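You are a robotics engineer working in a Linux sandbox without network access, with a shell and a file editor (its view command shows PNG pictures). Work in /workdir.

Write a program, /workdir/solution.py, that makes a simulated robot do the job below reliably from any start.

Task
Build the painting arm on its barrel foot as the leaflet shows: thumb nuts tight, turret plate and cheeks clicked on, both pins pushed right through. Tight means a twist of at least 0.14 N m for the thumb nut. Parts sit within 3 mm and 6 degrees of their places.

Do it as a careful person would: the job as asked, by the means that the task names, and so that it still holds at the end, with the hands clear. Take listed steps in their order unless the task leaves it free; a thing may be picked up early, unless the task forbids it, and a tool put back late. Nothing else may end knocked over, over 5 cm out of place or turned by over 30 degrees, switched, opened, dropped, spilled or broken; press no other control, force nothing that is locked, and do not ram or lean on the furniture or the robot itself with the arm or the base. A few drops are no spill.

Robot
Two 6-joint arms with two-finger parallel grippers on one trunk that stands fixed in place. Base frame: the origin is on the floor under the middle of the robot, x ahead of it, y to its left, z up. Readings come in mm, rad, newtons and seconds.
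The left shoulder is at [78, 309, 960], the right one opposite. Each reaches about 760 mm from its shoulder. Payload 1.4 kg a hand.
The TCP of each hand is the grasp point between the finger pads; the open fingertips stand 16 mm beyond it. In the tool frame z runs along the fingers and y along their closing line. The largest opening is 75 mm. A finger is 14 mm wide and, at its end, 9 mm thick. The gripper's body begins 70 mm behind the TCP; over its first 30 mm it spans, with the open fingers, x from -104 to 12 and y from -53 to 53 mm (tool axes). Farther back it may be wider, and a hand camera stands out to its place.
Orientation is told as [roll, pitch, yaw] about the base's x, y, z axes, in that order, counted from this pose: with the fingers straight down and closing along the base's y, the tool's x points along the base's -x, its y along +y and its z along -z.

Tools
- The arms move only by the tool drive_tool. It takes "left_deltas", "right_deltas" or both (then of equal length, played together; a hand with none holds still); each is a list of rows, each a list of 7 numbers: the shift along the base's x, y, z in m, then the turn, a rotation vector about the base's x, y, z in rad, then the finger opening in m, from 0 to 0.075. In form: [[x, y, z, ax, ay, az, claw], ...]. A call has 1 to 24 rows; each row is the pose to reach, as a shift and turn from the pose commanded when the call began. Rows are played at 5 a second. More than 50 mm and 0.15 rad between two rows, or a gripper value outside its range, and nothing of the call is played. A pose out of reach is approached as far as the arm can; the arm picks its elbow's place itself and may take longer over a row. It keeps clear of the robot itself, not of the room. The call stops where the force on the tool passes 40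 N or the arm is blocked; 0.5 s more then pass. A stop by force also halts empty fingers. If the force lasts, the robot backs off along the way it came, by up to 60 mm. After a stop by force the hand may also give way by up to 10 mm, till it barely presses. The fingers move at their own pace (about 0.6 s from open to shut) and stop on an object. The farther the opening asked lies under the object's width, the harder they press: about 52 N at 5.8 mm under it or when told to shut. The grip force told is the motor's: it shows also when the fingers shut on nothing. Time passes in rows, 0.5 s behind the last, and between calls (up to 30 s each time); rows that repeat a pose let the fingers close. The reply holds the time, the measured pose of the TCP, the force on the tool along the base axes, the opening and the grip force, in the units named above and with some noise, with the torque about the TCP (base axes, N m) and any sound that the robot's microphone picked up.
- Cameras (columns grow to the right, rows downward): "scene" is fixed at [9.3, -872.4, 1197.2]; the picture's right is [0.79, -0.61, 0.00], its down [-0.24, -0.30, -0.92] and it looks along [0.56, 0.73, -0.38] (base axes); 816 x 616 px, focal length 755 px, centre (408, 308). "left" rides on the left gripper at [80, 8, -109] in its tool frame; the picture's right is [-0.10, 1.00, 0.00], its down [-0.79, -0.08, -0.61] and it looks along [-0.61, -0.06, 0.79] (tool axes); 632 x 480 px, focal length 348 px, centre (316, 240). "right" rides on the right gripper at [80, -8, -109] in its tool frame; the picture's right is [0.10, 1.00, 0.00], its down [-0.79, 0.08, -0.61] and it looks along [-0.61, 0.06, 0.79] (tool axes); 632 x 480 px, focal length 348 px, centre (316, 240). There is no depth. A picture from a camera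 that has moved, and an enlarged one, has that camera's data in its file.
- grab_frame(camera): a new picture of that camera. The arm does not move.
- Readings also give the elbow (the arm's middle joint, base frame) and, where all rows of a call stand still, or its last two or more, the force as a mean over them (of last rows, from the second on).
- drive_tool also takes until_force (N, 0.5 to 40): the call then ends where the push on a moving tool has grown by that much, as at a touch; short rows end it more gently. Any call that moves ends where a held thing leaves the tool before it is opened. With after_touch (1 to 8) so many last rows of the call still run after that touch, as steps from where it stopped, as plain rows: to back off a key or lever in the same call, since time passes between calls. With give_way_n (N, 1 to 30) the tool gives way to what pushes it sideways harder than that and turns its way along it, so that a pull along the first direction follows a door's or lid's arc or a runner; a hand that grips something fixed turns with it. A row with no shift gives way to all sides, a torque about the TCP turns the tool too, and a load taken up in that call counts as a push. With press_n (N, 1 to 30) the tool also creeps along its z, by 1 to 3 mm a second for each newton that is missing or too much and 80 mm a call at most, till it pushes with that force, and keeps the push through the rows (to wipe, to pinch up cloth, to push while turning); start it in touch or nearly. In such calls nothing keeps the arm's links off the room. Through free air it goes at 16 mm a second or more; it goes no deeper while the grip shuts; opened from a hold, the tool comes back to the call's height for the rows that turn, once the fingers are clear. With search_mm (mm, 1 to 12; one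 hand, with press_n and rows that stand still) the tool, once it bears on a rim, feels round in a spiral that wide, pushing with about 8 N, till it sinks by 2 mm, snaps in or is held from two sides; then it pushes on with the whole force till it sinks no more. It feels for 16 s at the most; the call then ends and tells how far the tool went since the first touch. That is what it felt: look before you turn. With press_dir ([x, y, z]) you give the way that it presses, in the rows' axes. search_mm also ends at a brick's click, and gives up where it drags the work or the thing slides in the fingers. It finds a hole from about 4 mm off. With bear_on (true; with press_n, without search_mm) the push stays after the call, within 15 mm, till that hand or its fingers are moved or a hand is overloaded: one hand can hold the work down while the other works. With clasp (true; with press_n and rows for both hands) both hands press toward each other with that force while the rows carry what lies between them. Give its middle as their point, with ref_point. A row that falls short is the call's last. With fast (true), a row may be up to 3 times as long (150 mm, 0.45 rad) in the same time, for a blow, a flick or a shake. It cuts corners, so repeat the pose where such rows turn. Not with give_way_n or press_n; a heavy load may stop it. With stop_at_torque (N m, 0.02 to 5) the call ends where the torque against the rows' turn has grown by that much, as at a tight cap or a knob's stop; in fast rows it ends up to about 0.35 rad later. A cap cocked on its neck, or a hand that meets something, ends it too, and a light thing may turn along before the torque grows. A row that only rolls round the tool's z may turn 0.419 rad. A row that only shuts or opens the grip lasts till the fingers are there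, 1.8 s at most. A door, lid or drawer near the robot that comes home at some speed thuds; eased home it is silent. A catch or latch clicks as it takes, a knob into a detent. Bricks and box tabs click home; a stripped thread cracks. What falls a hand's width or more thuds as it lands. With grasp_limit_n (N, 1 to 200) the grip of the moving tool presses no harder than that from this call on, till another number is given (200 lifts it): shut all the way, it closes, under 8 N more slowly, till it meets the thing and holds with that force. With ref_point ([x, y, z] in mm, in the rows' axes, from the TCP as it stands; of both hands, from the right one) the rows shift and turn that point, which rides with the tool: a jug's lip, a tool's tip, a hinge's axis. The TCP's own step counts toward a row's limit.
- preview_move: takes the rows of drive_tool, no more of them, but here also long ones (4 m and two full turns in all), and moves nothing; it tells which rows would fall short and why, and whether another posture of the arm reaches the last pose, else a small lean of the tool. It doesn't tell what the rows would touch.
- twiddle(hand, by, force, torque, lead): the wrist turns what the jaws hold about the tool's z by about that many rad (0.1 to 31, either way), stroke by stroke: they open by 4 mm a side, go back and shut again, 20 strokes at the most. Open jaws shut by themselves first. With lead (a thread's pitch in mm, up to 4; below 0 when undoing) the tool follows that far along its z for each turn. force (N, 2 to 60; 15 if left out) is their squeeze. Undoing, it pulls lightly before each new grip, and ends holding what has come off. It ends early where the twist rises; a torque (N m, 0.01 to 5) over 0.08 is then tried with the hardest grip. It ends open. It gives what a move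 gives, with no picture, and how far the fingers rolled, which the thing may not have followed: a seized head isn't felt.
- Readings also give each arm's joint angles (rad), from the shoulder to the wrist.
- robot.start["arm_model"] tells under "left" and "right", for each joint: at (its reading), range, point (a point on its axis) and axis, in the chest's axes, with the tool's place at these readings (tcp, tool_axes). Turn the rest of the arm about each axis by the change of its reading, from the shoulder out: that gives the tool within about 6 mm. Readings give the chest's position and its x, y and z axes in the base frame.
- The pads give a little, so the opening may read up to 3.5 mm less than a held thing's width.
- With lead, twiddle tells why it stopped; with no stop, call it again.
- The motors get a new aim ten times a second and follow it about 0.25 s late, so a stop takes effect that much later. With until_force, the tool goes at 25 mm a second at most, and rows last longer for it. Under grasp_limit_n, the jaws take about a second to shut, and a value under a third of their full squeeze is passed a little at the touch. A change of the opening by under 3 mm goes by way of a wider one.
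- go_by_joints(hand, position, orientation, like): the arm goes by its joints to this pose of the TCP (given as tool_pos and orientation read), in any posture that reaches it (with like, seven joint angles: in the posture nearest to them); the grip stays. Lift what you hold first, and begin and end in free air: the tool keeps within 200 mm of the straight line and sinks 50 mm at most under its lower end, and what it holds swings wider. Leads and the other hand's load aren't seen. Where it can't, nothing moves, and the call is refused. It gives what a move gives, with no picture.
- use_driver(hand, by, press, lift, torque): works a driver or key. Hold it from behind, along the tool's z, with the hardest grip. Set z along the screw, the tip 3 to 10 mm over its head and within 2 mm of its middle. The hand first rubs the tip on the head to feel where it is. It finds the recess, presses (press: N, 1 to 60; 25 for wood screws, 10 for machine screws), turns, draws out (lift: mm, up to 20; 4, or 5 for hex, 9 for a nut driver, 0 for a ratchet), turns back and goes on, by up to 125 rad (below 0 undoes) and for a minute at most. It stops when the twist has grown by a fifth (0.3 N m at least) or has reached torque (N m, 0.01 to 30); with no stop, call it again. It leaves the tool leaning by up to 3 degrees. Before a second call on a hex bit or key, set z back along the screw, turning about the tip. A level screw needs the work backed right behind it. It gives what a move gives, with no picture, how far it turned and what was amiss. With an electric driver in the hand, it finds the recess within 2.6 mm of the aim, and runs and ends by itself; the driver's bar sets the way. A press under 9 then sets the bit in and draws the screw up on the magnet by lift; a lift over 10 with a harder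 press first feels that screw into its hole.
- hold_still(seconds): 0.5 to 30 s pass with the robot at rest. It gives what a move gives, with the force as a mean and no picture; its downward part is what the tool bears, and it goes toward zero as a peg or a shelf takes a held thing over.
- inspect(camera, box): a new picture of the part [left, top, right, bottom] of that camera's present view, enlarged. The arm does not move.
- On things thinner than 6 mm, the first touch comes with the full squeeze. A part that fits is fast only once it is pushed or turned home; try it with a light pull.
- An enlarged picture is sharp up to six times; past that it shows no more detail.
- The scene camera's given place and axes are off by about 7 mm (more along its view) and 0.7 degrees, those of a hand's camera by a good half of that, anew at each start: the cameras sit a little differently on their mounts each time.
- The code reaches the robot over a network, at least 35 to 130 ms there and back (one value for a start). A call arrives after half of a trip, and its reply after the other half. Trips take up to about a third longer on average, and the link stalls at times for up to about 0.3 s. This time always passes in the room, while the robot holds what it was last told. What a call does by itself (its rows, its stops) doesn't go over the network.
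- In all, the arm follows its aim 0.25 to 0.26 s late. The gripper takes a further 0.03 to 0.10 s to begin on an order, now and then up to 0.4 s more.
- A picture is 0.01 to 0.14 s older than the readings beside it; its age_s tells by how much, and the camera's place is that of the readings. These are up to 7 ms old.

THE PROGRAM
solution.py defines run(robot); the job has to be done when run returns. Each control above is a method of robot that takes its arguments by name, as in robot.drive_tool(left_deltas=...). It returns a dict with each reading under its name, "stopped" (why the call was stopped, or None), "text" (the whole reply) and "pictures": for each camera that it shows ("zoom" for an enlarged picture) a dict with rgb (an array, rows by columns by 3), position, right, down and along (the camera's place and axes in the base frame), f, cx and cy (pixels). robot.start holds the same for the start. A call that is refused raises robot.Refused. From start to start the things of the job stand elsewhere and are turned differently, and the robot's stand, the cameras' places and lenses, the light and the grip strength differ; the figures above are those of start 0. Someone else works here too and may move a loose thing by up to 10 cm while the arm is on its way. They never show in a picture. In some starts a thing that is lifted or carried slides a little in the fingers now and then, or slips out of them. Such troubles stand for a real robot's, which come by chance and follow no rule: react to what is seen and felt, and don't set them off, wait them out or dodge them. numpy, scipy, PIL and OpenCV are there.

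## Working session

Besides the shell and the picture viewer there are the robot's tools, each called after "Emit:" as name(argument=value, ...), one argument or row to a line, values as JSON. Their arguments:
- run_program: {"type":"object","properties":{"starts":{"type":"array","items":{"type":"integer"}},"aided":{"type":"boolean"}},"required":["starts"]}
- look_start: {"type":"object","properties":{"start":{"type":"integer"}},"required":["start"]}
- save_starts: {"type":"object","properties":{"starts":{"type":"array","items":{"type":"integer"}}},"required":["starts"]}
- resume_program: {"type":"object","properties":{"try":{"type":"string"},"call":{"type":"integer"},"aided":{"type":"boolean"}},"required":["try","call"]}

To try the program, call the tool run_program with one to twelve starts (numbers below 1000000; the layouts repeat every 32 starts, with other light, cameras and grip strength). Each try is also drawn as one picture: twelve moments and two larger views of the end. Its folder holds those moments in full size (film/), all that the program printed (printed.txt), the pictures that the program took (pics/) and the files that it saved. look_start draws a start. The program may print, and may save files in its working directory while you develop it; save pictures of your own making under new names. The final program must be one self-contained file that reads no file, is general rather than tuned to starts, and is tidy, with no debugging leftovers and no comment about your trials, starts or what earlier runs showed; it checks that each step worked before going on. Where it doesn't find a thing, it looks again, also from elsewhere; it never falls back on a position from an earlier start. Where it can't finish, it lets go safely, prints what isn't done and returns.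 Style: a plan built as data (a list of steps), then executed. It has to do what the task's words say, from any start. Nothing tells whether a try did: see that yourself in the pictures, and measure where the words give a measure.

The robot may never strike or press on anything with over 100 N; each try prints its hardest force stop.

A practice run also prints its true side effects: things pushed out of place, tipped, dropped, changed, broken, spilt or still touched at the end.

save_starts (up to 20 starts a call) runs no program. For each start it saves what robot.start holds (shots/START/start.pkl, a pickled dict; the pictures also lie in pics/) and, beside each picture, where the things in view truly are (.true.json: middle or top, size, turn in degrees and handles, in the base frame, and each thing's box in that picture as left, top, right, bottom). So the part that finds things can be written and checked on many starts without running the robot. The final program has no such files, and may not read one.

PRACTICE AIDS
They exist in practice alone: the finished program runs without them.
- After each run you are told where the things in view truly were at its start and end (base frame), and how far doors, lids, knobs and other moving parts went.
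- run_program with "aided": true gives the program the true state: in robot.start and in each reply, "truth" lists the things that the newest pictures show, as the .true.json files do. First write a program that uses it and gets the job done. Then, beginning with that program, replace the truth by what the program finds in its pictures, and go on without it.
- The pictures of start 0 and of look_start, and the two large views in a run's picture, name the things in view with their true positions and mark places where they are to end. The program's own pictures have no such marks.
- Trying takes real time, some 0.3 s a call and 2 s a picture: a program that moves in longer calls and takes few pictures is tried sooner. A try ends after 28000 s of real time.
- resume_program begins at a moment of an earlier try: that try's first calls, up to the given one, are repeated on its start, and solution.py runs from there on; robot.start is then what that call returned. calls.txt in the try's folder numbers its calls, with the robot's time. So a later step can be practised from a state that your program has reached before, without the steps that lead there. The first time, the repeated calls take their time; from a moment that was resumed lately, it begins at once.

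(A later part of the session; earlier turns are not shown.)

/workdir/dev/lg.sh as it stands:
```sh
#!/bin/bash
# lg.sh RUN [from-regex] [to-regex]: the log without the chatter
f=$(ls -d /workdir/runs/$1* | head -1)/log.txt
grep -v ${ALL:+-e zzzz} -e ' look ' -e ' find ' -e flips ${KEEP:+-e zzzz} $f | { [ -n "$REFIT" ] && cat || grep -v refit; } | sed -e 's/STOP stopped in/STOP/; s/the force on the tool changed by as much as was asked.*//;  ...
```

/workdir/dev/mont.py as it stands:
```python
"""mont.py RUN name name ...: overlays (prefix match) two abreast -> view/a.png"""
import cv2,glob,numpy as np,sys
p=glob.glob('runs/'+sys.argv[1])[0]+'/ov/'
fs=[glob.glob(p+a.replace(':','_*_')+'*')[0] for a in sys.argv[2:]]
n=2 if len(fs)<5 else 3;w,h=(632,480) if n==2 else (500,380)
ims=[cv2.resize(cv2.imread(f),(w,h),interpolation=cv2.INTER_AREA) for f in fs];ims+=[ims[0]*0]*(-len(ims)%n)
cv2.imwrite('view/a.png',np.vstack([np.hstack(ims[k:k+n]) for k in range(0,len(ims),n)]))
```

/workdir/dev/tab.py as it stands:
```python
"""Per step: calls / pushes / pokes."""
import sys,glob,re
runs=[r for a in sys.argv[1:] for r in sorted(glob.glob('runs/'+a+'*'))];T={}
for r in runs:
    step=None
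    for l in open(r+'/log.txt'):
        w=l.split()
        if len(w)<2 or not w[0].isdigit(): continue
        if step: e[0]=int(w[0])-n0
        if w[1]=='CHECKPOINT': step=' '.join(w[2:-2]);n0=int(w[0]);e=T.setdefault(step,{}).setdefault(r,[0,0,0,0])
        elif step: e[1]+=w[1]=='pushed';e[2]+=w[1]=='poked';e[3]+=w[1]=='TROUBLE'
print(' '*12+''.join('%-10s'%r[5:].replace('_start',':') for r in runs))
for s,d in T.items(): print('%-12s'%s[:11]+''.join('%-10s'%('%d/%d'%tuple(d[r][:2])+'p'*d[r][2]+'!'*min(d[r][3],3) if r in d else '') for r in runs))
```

```bash
cd /workdir; python dev/tab.py 029; grep -h 'END cpu' runs/029*/log.txt | tr '\n' ';'; for s in runs/029*; do echo -n "${s#runs/029_start}: "; grep TROUBLE $s/log.txt | cut -d' ' -f3- | sort | uniq -c | sort -rn | awk '{$1=$1};1' | tr '\n' ';' | cut -c1-600; echo; done
```

```text
            029:128   029:129   029:130   029:131   029:133   029:134   029:135   029:136   029:137   029:139   029:141   029:143   
prepare     86/0      38/0      0/0       87/0      64/0      29/0!!!   136/0!    0/0       0/0       0/0       62/0!     30/0      
battery     103/1     53/1      44/1      85/1      48/1      49/1      60/1      42/1      45/1      39/1      46/1      42/1      
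base servo  88/1      55/1      71/1      49/1      60/1      48/1      94/1      44/1      49/1      75/1      62/1      67/1      
far spacer  51/1      147/7     72/4      140/7     84/1!     107/5     183/8     152/9     75/1!     52/1      61/1      80/1      
near spacer 99/5      55/2      54/1      119/4!    113/3     123/4     97/4      52/1      56/1      52/1      56/1      42/1      
bridge plat 47/1      45/1      49/1      50/1      39/1      48/1      43/1      54/1      49/2      43/1      55/1      46/1      
far thumb n 200/1     178/1     184/1     262/1!    199/1     210/1     190/1     200/3     176/1     172/1     209/1     159/1     
near thumb  190/1     172/1     216/1     731/4!!!  181/1     194/1     187/1     195/3     191/1     181/1     183/1     161/1     
bearing rin 57/1      49/2      50/2                76/1      49/1      72/3      57/3      70/3      38/1      52/3      86/1!     
turret plat 117/1     52/1      54/1                81/1      105/1     53/1      129/1!    44/1      51/1      63/1      83/1      
far cheek   53/1      65/1      59/1                100/1!    50/1      60/1      47/1      48/1      54/1      41/1      35/1      
near cheek  71/2      41/1      53/1                44/1      38/1      80/1      52/1      41/1      40/1      58/1      57/1      
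upper link  56/1      86/1      48/1                70/1      1047/47!!!64/1      60/3      54/1      48/1      51/1      217/10    
shoulder pi 131/2p    138/2p    123/1p              125/2p              154/6p    575/10ppp!!!122/1p    118/1p    125/2p    108/1p    
forearm     125/1     86/1      112/1!              105/1               236/1!!             59/1      55/1      92/1      80/1      
elbow pin   85/1p     135/3p    104/1p              80/1p               91/1p               114/1p    108/1p    130/2p    134/4p    
wrist block 137/3     55/2      85/1                95/1                144/3               64/1      47/1      54/1      54/1      
wrist servo 91/1      51/1      60/1                52/1                595/31!!!           112/1     187/1!!!  44/1      83/1      
brush       416/9!!   129/4     70/1                75/1                                    83/1      239/1!!!  385/13!!! 63/1      
inspect     14/0      12/0      13/0                11/0                                    13/0      4/0!!!    16/0      13/0      
2272 END cpu 368.84 MB 287;1695 END cpu 247.45 MB 266;1578 END cpu 258.49 MB 278;1578 END cpu 226.28 MB 277;1761 END cpu 272.08 MB 272;2152 END cpu 439.14 MB 318;2598 END cpu 392.43 MB 306;1710 END cpu 524.55 MB 314;1520 END cpu 233.35 MB 266;1652 END cpu 303.87 MB 340;1904 END cpu 308.79 MB 308;1687 END cpu 269.22 MB 292;128: 1 clearing the part is not where it should be;1 brush the move would leave the arm's reach;

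129: 
130: 1 forearm the part slipped out of the fingers;

131: 3 near thumb nut the nut did not come tight;1 near spacer the part is not home;1 far thumb nut the fingers did not close on the part;

133: 1 far spacer the fingers did not close on the part;1 far cheek the move would leave the arm's reach;

134: 6 forearm there is no way to take hold of the part;2 upper link the part would not go in;1 clearing the part is not where it should be;

135: 2 wrist servo the part would not go in;1 wrist block the part lies otherwise than it seemed to;1 forearm there is no free way for the arm;1 clearing there is no free way for the arm;1 clearing the part slipped out of the fingers;

136: 2 clearing there is no place to put the part down;1 turret plate the move would leave the arm's reach;1 shoulder pin the upper link has left its place;1 shoulder pin the part is not home;1 shoulder pin the hand has no room with the part held so;1 clearing there is no free way for the arm;

137: 1 far spacer the fingers did not close on the part;

139: 10 clearing there is no free way for the arm;4 brush there is no free way for the arm;1 wrist servo there is no free way for the arm;1 wrist servo the part slipped out of the fingers;1 brush the part slipped out of the fingers;

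141: 1 wrist block a part has been moved;1 clearing the part is not where it should be;1 brush the part would not go in;1 brush the part slipped out of the fingers;

143: 1 bearing ring the part slipped out of the fingers;
```

```bash
cd /workdir; W=120 dev/lg.sh 029_start131 'CHECKPOINT near thumb' | grep -v creep | awk '/stroke/{n++; if(n%6) next} {print}' | head -75
```

```text
847 CHECKPOINT near thumb nut cpu 185
847 plan fit left 3.31 19.50 19.50 None [-70.7 326.2 7.6|-103.4 104.4 37.9]
857 at grasp [-1.1 0.7 -1.0|0.0 0.4 -0.2] [-1.6 -0.5 1.0]
858 closed 19.50 18.30 [-0.5 -0.1 0.0|0.0 0.2 -0.4] [-2.1 -0.2 0.8]
863 lifted 18.30 [-1.7 -0.2 1.1|-0.1 0.7 -0.0]
872 MISS [0.6 -2.3 -24.2|2.4 -1.2 -0.6] [0.2 0.1 0.5]
874 ran up [0.1 -0.0 -18.2|0.3 -0.2 -0.1]
879 MISS [0.2 -0.3 -18.0|-0.0 -0.4 -0.4] [-0.1 0.5 0.5]
882 pushed [-0.1 -0.9 -3.4|-0.2 -0.1 -0.0] [-0.1 0.4 1.0]
889 LET GO [0.4 0.2 1.9|1.2 -0.5 1.5] False
889 sweep left [-4.0 -2.3 22.7|-41.5 155.1 7.3] 120.00
897 NUT -2.88
926 stroke 200 18.40 56.84 [2.0 8.0 4.0] [2.4 -1.7 1.6]
956 stroke 200 18.00 56.48 [1.0 4.0 3.0] [2.6 -2.5 3.0]
986 stroke 200 18.60 56.69 [-2.0 -1.0 0.0] [-0.7 0.5 1.9]
1016 stroke 200 18.60 56.34 [-3.0 -3.0 3.0] [-0.9 0.2 1.1]
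1046 NUT -3.16
1047 TROUBLE near thumb nut the nut did not come tight
1049 plan fit left 1.80 19.50 19.50 None [-45.3 1.6 82.2|41.4 155.1 -7.5]
1056 at grasp [1.0 -0.5 -0.0|0.0 -0.3 -0.0] [-2.7 1.8 -0.2]
1057 closed 19.50 18.70 [-0.5 -0.0 -0.0|0.0 -0.1 -0.1] [-1.9 1.2 0.5]
1060 lifted 18.70 [-0.2 -0.3 -0.6|-0.1 -0.7 0.0]
1068 MISS [0.9 -0.3 -22.4|-0.3 -0.2 -0.2] [3.7 -2.0 0.1]
1070 ran up [0.1 0.2 -17.8|-0.1 0.0 -0.2]
1073 MISS [-0.1 -0.0 -18.5|-0.3 0.8 -0.4] [-2.0 0.8 -0.3]
1076 pushed [-0.3 -0.4 -4.9|0.1 0.2 -0.1] [1.7 -1.1 0.4]
1081 LET GO [0.8 -0.8 2.5|-0.6 -1.7 -0.4] False
1081 sweep left [-4.0 -2.3 22.7|-41.5 155.1 7.3] 120.00
1085 NUT -3.02
1089 stroke 200 18.70 56.68 [-3.0 0.0 5.0] [1.9 -1.2 4.5]
1119 stroke 200 18.70 56.65 [1.0 4.0 2.0] [2.7 -1.7 2.4]
1149 stroke 200 18.20 56.65 [0.0 4.0 6.0] [2.2 -2.3 3.2]
1179 stroke 200 18.70 56.60 [1.0 5.0 2.0] [2.3 -0.2 1.8]
1209 stroke 200 18.60 56.16 [1.0 -3.0 4.0] [-4.3 2.8 1.4]
1236 NUT -3.16
1237 TROUBLE near thumb nut the nut did not come tight
1239 plan fit left 1.80 19.50 19.50 None [-45.7 2.1 82.3|41.8 154.9 -7.6]
1248 at grasp [2.0 -0.5 0.5|-0.1 0.3 -0.1] [-3.1 0.7 0.4]
1249 at grasp [-0.4 -1.2 -0.1|-0.3 -0.1 -0.1] [-3.3 1.4 0.0]
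1250 closed 19.50 18.50 [-0.7 -0.9 0.4|-0.2 -0.0 -0.2] [-2.1 1.4 1.0]
1253 lifted 18.50 [-0.7 -0.1 -0.8|0.2 -0.2 -0.0]
1261 MISS [-0.4 -0.5 -25.2|0.3 -0.1 -0.4] [1.1 -0.3 0.3]
1263 ran up [0.5 -0.4 -17.9|0.1 -0.0 -0.1]
1265 ran up [-0.2 0.2 -16.8|0.1 -0.1 -0.0]
1270 MISS [-0.6 0.7 -17.1|-0.0 1.3 0.0] [0.7 -0.1 0.6]
1272 ran up [-0.6 -0.5 -16.8|-0.3 0.4 -0.1]
1274 ran up [0.1 0.1 -16.3|-0.3 0.0 -0.0]
1277 MISS [1.2 1.3 -16.4|0.8 -1.1 0.1] [0.2 -0.5 -0.0]
1279 ran up [-0.4 0.9 -17.5|0.3 -0.1 -0.0]
1281 ran up [0.9 1.3 -15.6|0.2 -0.3 0.1]
1283 ran up [0.3 0.4 -17.2|0.2 -0.2 -0.0]
1288 MISS [-0.5 -0.2 -16.3|-0.4 -0.2 -0.6] [1.0 -0.7 0.8]
1291 pushed [0.4 -1.4 -8.5|-0.3 -0.0 -0.0] [2.1 -1.0 7.5]
1294 MISS [0.4 -1.1 -9.3|-0.2 0.0 0.2] [2.1 -1.0 7.5]
1295 wiggled [-0.9 -0.1 2.2|-0.0 0.0 0.2] [-0.8 0.5 -1.0]
1296 pushed [-0.6 -0.2 -2.6|-0.1 -0.1 0.2] [-2.5 1.8 -0.4]
1301 LET GO [0.6 -0.9 2.4|-1.0 -1.4 1.1] False
1301 sweep left [-4.0 -2.3 22.7|-41.5 155.1 7.3] 120.00
1307 NUT -2.63
1316 stroke 200 18.30 56.69 [-1.0 -3.0 -1.0] [-3.3 0.9 -0.3]
1346 stroke 200 18.50 56.78 [1.0 4.0 5.0] [3.3 -0.5 1.7]
1376 stroke 200 18.60 56.88 [5.0 8.0 1.0] [4.0 -2.6 3.5]
1406 stroke 200 18.60 56.56 [-1.0 2.0 5.0] [-0.9 -0.3 0.2]
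1436 stroke 200 18.30 56.18 [-1.0 -1.0 3.0] [0.4 -0.7 3.5]
1456 NUT -2.89
1457 TROUBLE near thumb nut the nut did not come tight
1459 sweep left [-4.0 -2.3 22.7|-41.5 155.1 7.3] 120.00
1465 NUT -3.16
1479 stroke 200 18.50 56.71 [0.0 -1.0 0.0] [-1.4 0.6 -0.5]
1509 stroke 200 18.60 56.61 [3.0 3.0 2.0] [2.3 -1.5 3.1]
1539 stroke 200 18.30 57.03 [1.0 4.0 2.0] [3.3 -0.8 1.2]
1569 stroke 200 18.60 56.72 [0.0 4.0 -3.0] [2.2 -1.9 3.2]
1578 Traceback (most recent call last):
  File "solution.py", line 10, in run
    b.build();log('DONE');print('DONE')
```

```bash
cd /workdir; REFIT=1 W=420 dev/lg.sh 029_start131 '^863 ' '^90[0-9] ' | grep -v creep | cut -c1-330; ls runs/029_start131/ov | grep -E '^0(86|87|88|89)'| tr '\n' ' '; python dev/mont.py 029_start131 879:0 889:0 889:1 897:0
```

```text
863 lifted 18.30 [-1.7 -0.2 1.1|-0.1 0.7 -0.0]
872 refit BARREL ((0.61 [0.1 0.1 -0.0|0.1 0.1 0.0]) (0.61 [0.1 0.1 -0.0|0.1 0.1 0.1])) 284.73 (0.09 0.09)
872 refit NUT ((0.49 [0.1 -0.0 -0.5|-0.8 1.1 0.1]) (0.53 [0.2 -0.0 -1.3|-1.7 1.0 0.2]) (0.53 [0.3 -0.0 -1.4|-1.8 1.0 0.2])) 76.66 (0.36 1.30)
872 MISS [0.6 -2.3 -24.2|2.4 -1.2 -0.6] [0.2 0.1 0.5]
874 ran up [0.1 -0.0 -18.2|0.3 -0.2 -0.1]
879 refit BARREL ((0.58 [0.0 0.1 0.0|-0.1 -0.0 0.0]) (0.59 [-0.0 0.1 0.0|-0.2 -0.1 -0.0])) 251.79 (0.10 0.11)
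879 refit NUT ((0.52 [-0.0 0.1 -0.1|0.2 0.1 0.3]) (0.51 [-0.0 0.1 -0.0|0.3 0.1 0.3]) (0.51 [-0.0 0.1 -0.1|0.3 0.1 0.4])) 74.07 (0.31 1.43)
879 MISS [0.2 -0.3 -18.0|-0.0 -0.4 -0.4] [-0.1 0.5 0.5]
882 pushed [-0.1 -0.9 -3.4|-0.2 -0.1 -0.0] [-0.1 0.4 1.0]
889 refit NUT ((0.30 [0.4 0.6 0.6|-0.0 -0.3 -0.5]) (0.52 [-0.5 -1.0 -5.4|-1.4 0.4 -1.6]) (0.51 [-0.5 -1.2 -4.8|-0.8 -0.0 -1.9]) (0.54 [-0.5 -0.6 -6.1|-0.7 0.8 -2.2]) (0.46 [-1.1 -1.9 -1.9|-0.1 0.0 -1.4]) (0.54 [-0.5 -0.8 -5.8|-0.9 0.6 -1.6]) (0.28 [0.1 0.1 2.4|0.4 -0.3 1.0]) (0.53 [-0.4 -1.1 -5.4|-1.6 -0.2 0.1])) 126.60 (0.33 1.
889 refit BARREL ((0.56 [0.0 0.1 -0.1|0.0 -0.1 -0.0]) (0.56 [0.0 0.1 -0.1|0.0 -0.1 0.0])) 257.38 (0.11 0.06)
889 LET GO [0.4 0.2 1.9|1.2 -0.5 1.5] False
889 sweep left [-4.0 -2.3 22.7|-41.5 155.1 7.3] 120.00
897 refit NUT ((0.50 [-0.1 0.2 -0.9|-0.1 0.0 -0.0])) 90.63 (0.30 0.30)
897 NUT -2.88
901 stroke 200 18.50 56.74 [-3.0 2.0 4.0] [1.2 -1.1 7.1]
0862_closed_0.jpg 0862_closed_1.jpg 0872_sight_0.jpg 0872_sight_1.jpg 0872_sight_2.jpg 0879_sight_0.jpg 0879_sight_1.jpg 0879_sight_2.jpg 0889_examine_0.jpg 0889_examine_1.jpg 0889_examine_2.jpg 0897_examine_0.jpg 0897_examine_1.jpg 0897_examine_2.jpg Traceback (most recent call last):
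  File "/workdir/dev/mont.py", line 4, in <module>
    fs=[glob.glob(p+a.replace(':','_*_')+'*')[0] for a in sys.argv[2:]]
        ~~~~~~~~~~~~~~~~~~~~~~~~~~~~~~~~~~~~~^^^
IndexError: list index out of range
```

View /workdir/view/a.png

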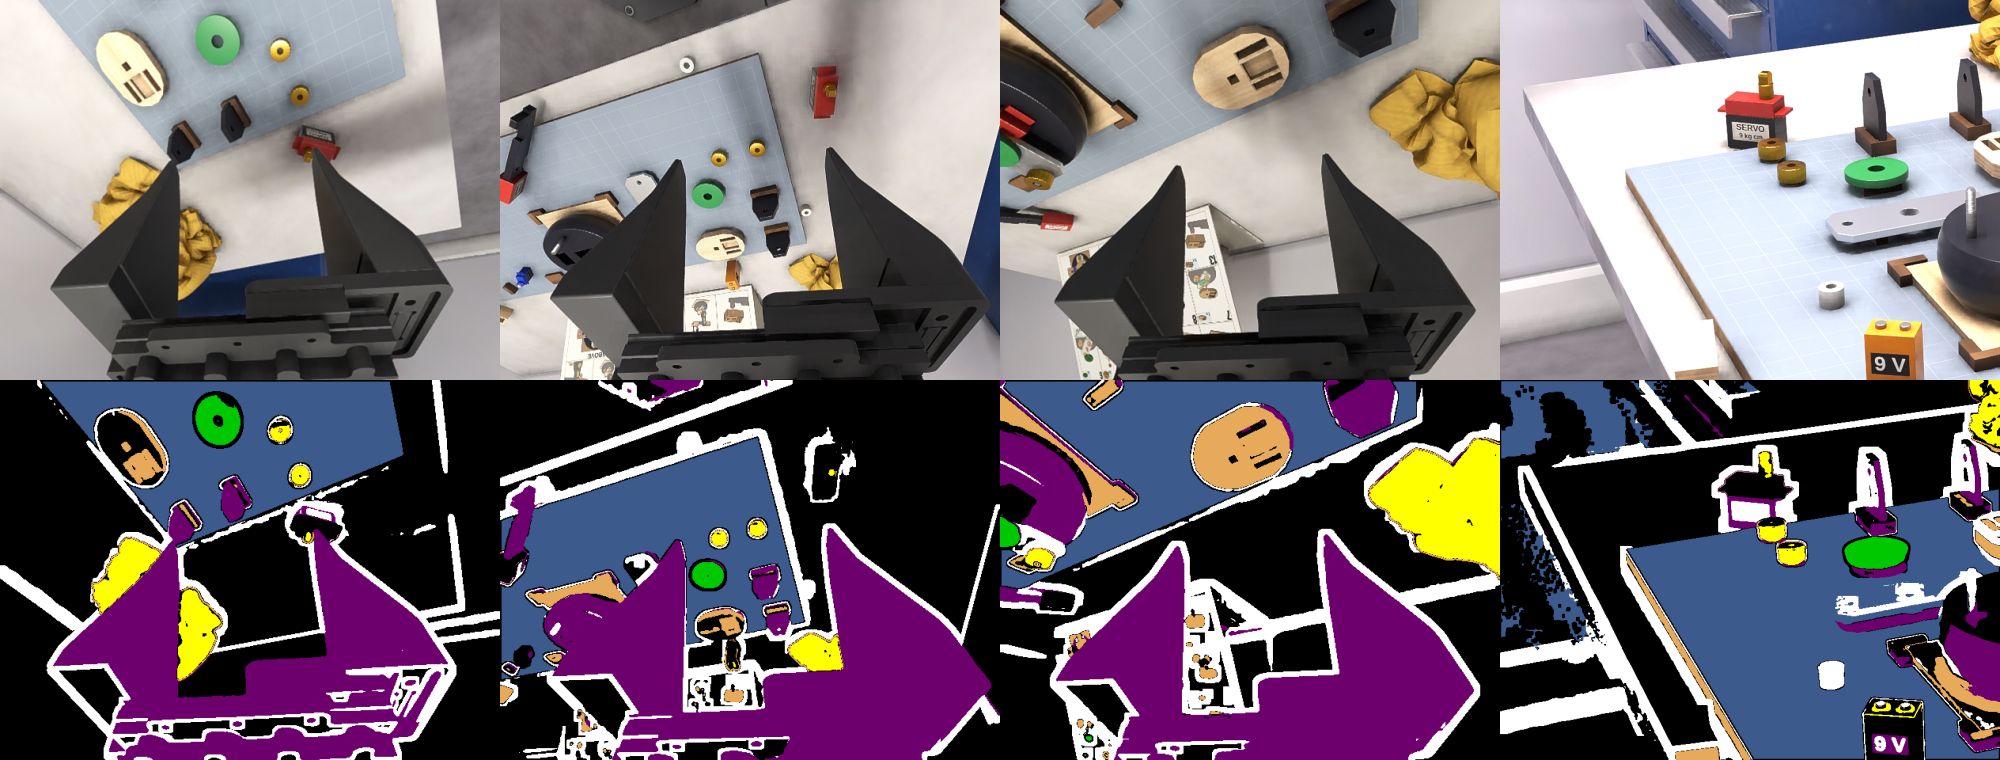

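```bash
cd /workdir; cat dev/mont.py; python dev/mont.py 029_start131 0862:0 0879:0 0889:0 0889:1
```

```text
"""mont.py RUN name name ...: overlays (prefix match) two abreast -> view/a.png"""
import cv2,glob,numpy as np,sys
p=glob.glob('runs/'+sys.argv[1])[0]+'/ov/'
fs=[glob.glob(p+a.replace(':','_*_')+'*')[0] for a in sys.argv[2:]]
n=2 if len(fs)<5 else 3;w,h=(632,480) if n==2 else (500,380)
ims=[cv2.resize(cv2.imread(f),(w,h),interpolation=cv2.INTER_AREA) for f in fs];ims+=[ims[0]*0]*(-len(ims)%n)
cv2.imwrite('view/a.png',np.vstack([np.hstack(ims[k:k+n]) for k in range(0,len(ims),n)]))
```

View /workdir/view/a.png

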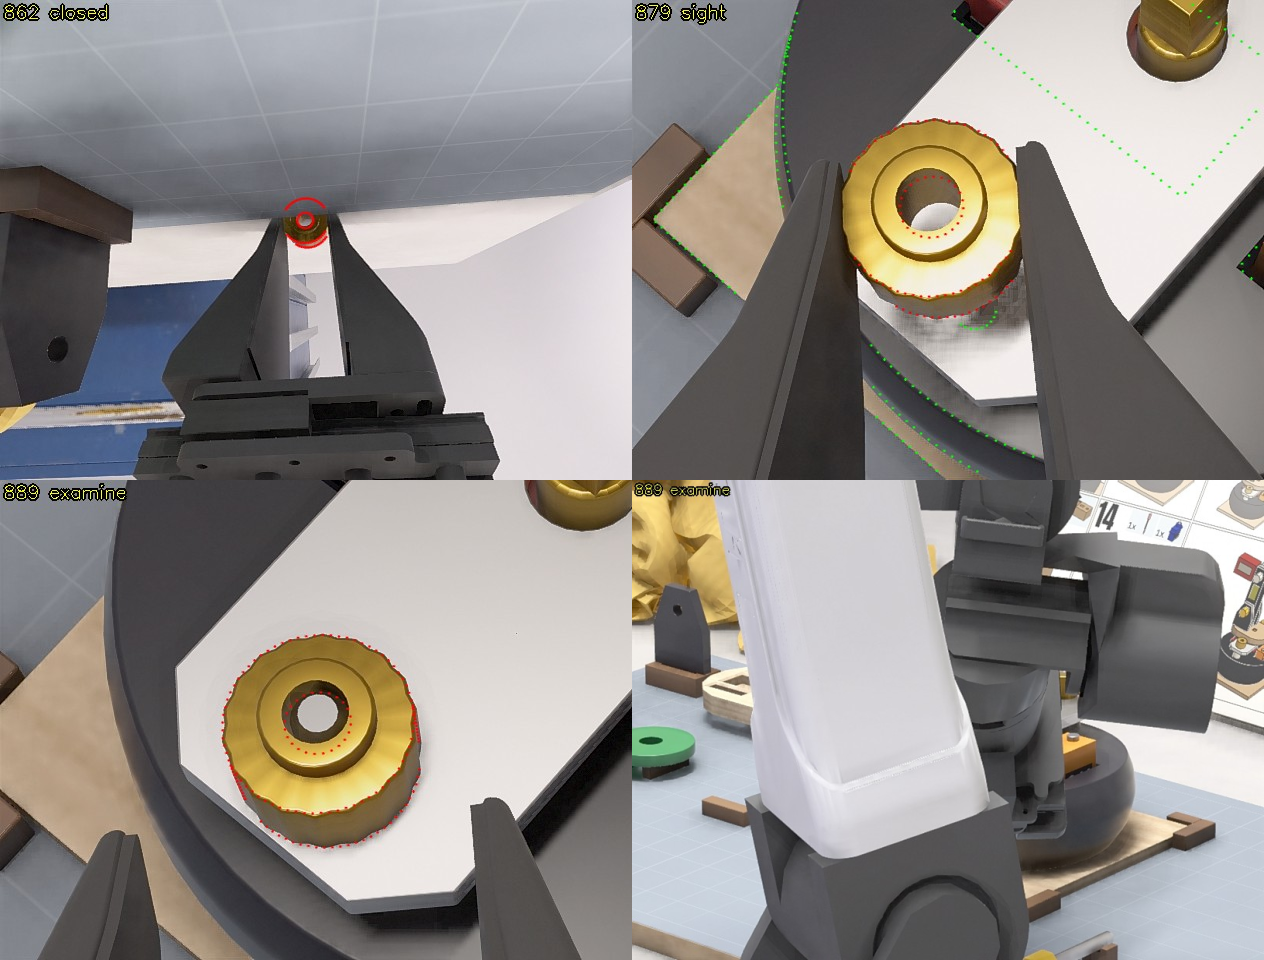

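```bash
cd /workdir; grep -nE 'flips|find BLOCK|FOUND BLOCK|CHECKPOINT|TROUBLE|ready wrist block' runs/029_start135/log.txt | awk '/find BLOCK|FOUND BLOCK/{print prev; print} {prev=$0}' | cut -c1-200 | head; sed -n '/CHECKPOINT wrist block/,/CHECKPOINT wrist servo/p' runs/029_start135/log.txt | grep -v -e creep -e ' look ' -e 'ran up' -e refit| cut -c1-170
```

```text
17:58 flips ((0.60 533.32) (0.54 427.37) (0.58 479.59) (0.48 411.00))
18:58 find BLOCK [97.5 -90.6 12.1] 0 0.60 780.12 [102.2 -92.0 -0.1|-0.4 -0.1 88.5]
18:58 find BLOCK [97.5 -90.6 12.1] 0 0.60 780.12 [102.2 -92.0 -0.1|-0.4 -0.1 88.5]
19:58 FOUND BLOCK [102.2 -92.0 -0.1|-0.4 -0.1 88.5]
1859 CHECKPOINT wrist block cpu 303
1859 plan put down right 12.36 32 32 [-15.5 -203.5 21.8|127.3 127.3 0.0] [91.3 -100.0 25.4|-0.4 160.1 0.4]
1868 flips ((0.29 97.00) (0.26 90.18) (0.26 82.02) (0.28 89.11))
1870 at grasp [-0.8 -0.0 -3.9|-0.3 0.3 0.1] [-1.9 -0.4 -0.1]
1871 at grasp [0.3 -0.5 -0.0|-0.1 0.1 0.0] [-5.1 -1.8 0.5]
1872 closed 32 31.30 [-2.1 -0.4 -1.5|-0.3 0.5 0.1] [-1.9 -0.9 1.2]
1877 lifted 31.30 [1.9 0.1 0.7|-0.0 -1.7 -1.3]
1887 put down [-0.6 0.2 -0.7|-0.3 0.1 -0.0] [-0.2 -0.3 2.4]
1894 plan put down right 7.31 32 32 [-134.0 -262.4 28.9|-87.8 23.5 -23.5] [-24.2 -204.0 19.6|0.3 129.9 -0.3]
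1904 at grasp [0.4 -0.1 0.1|-0.1 -0.0 -0.1] [-1.2 -0.2 1.0]
1905 closed 32 31.60 [-0.1 0.1 -0.4|0.2 0.2 0.0] [-1.0 -0.2 1.6]
1910 lifted 31.60 [0.4 -1.4 0.9|-1.4 -0.9 -0.6]
1921 put down [-0.8 0.9 0.7|0.2 -0.3 0.2] [0.1 0.7 0.5]
1928 plan fit right 1.78 32 32 None [-125.3 -252.5 35.6|80.5 -140.9 14.8]
1940 at grasp [-0.0 -0.4 0.2|0.1 -0.2 0.1] [-0.6 0.8 -0.1]
1941 closed 32 31.90 [0.0 -0.3 0.6|0.1 -0.2 0.0] [-1.1 0.2 1.8]
1946 lifted 31.90 [2.4 -0.0 0.3|0.0 0.1 0.1]
1954 MISS [0.3 0.9 -27.9|0.8 0.3 -0.2] [3.5 -0.4 -0.1]
1963 MISS [-0.3 -0.4 -23.6|0.1 -0.1 -0.2] [1.2 -0.2 0.6]
1972 pushed [-0.5 -3.6 -10.8|-1.6 0.8 -0.6] [1.3 -1.5 4.2]
1977 MISS [-0.2 -13.8 -19.1|4.4 0.2 1.0] [1.1 -0.9 4.4]
1979 felt 0 [0.6 -2.5 -19.8|-1.0 0.2 -0.1] [-2.1 1.2 -0.4]
1985 pushed [-0.2 -2.5 -2.8|-1.0 0.3 -0.1] [-1.7 0.9 1.2]
1990 MISS [0.2 -2.3 -2.6|-2.3 0.5 -1.4] [-1.3 0.8 1.2]
1991 wiggled [0.0 -2.0 -3.0|-1.1 0.4 -0.2] [-1.2 0.6 0.3]
1991 pushed [-0.0 -2.3 -0.7|-1.1 0.4 -0.2] [-1.2 0.6 0.3]
1996 MISS [-0.2 2.2 0.0|-0.1 0.0 0.3] [-0.7 0.8 0.2]
2003 LET GO [-0.2 2.4 -0.0|0.1 -0.7 0.3] False
2003 PLACED wrist block [-0.2 2.4 -0.0|0.1 -0.7 0.3]
2003 CHECKPOINT wrist servo cpu 323
```

```bash
cd /workdir && wc -l src/*.py && cat dev/mode.json && ls runs | tail -15
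```

```text
   116 src/00_geom.py
   147 src/10_shapes.py
   224 src/20_kit.py
   210 src/25_arm.py
   229 src/30_vision.py
   131 src/35_locate.py
   134 src/40_room.py
   258 src/45_find.py
   318 src/50_grasp.py
    51 src/55_plan.py
   271 src/60_bench.py
   135 src/65_scout.py
   679 src/70_build.py
  2903 total
{"cap": 2600, "until": 1797890746.651939}028_start12
028_start3
028_start6
029_start128
029_start129
029_start130
029_start131
029_start133
029_start134
029_start135
029_start136
029_start137
029_start139
029_start141
029_start143
```

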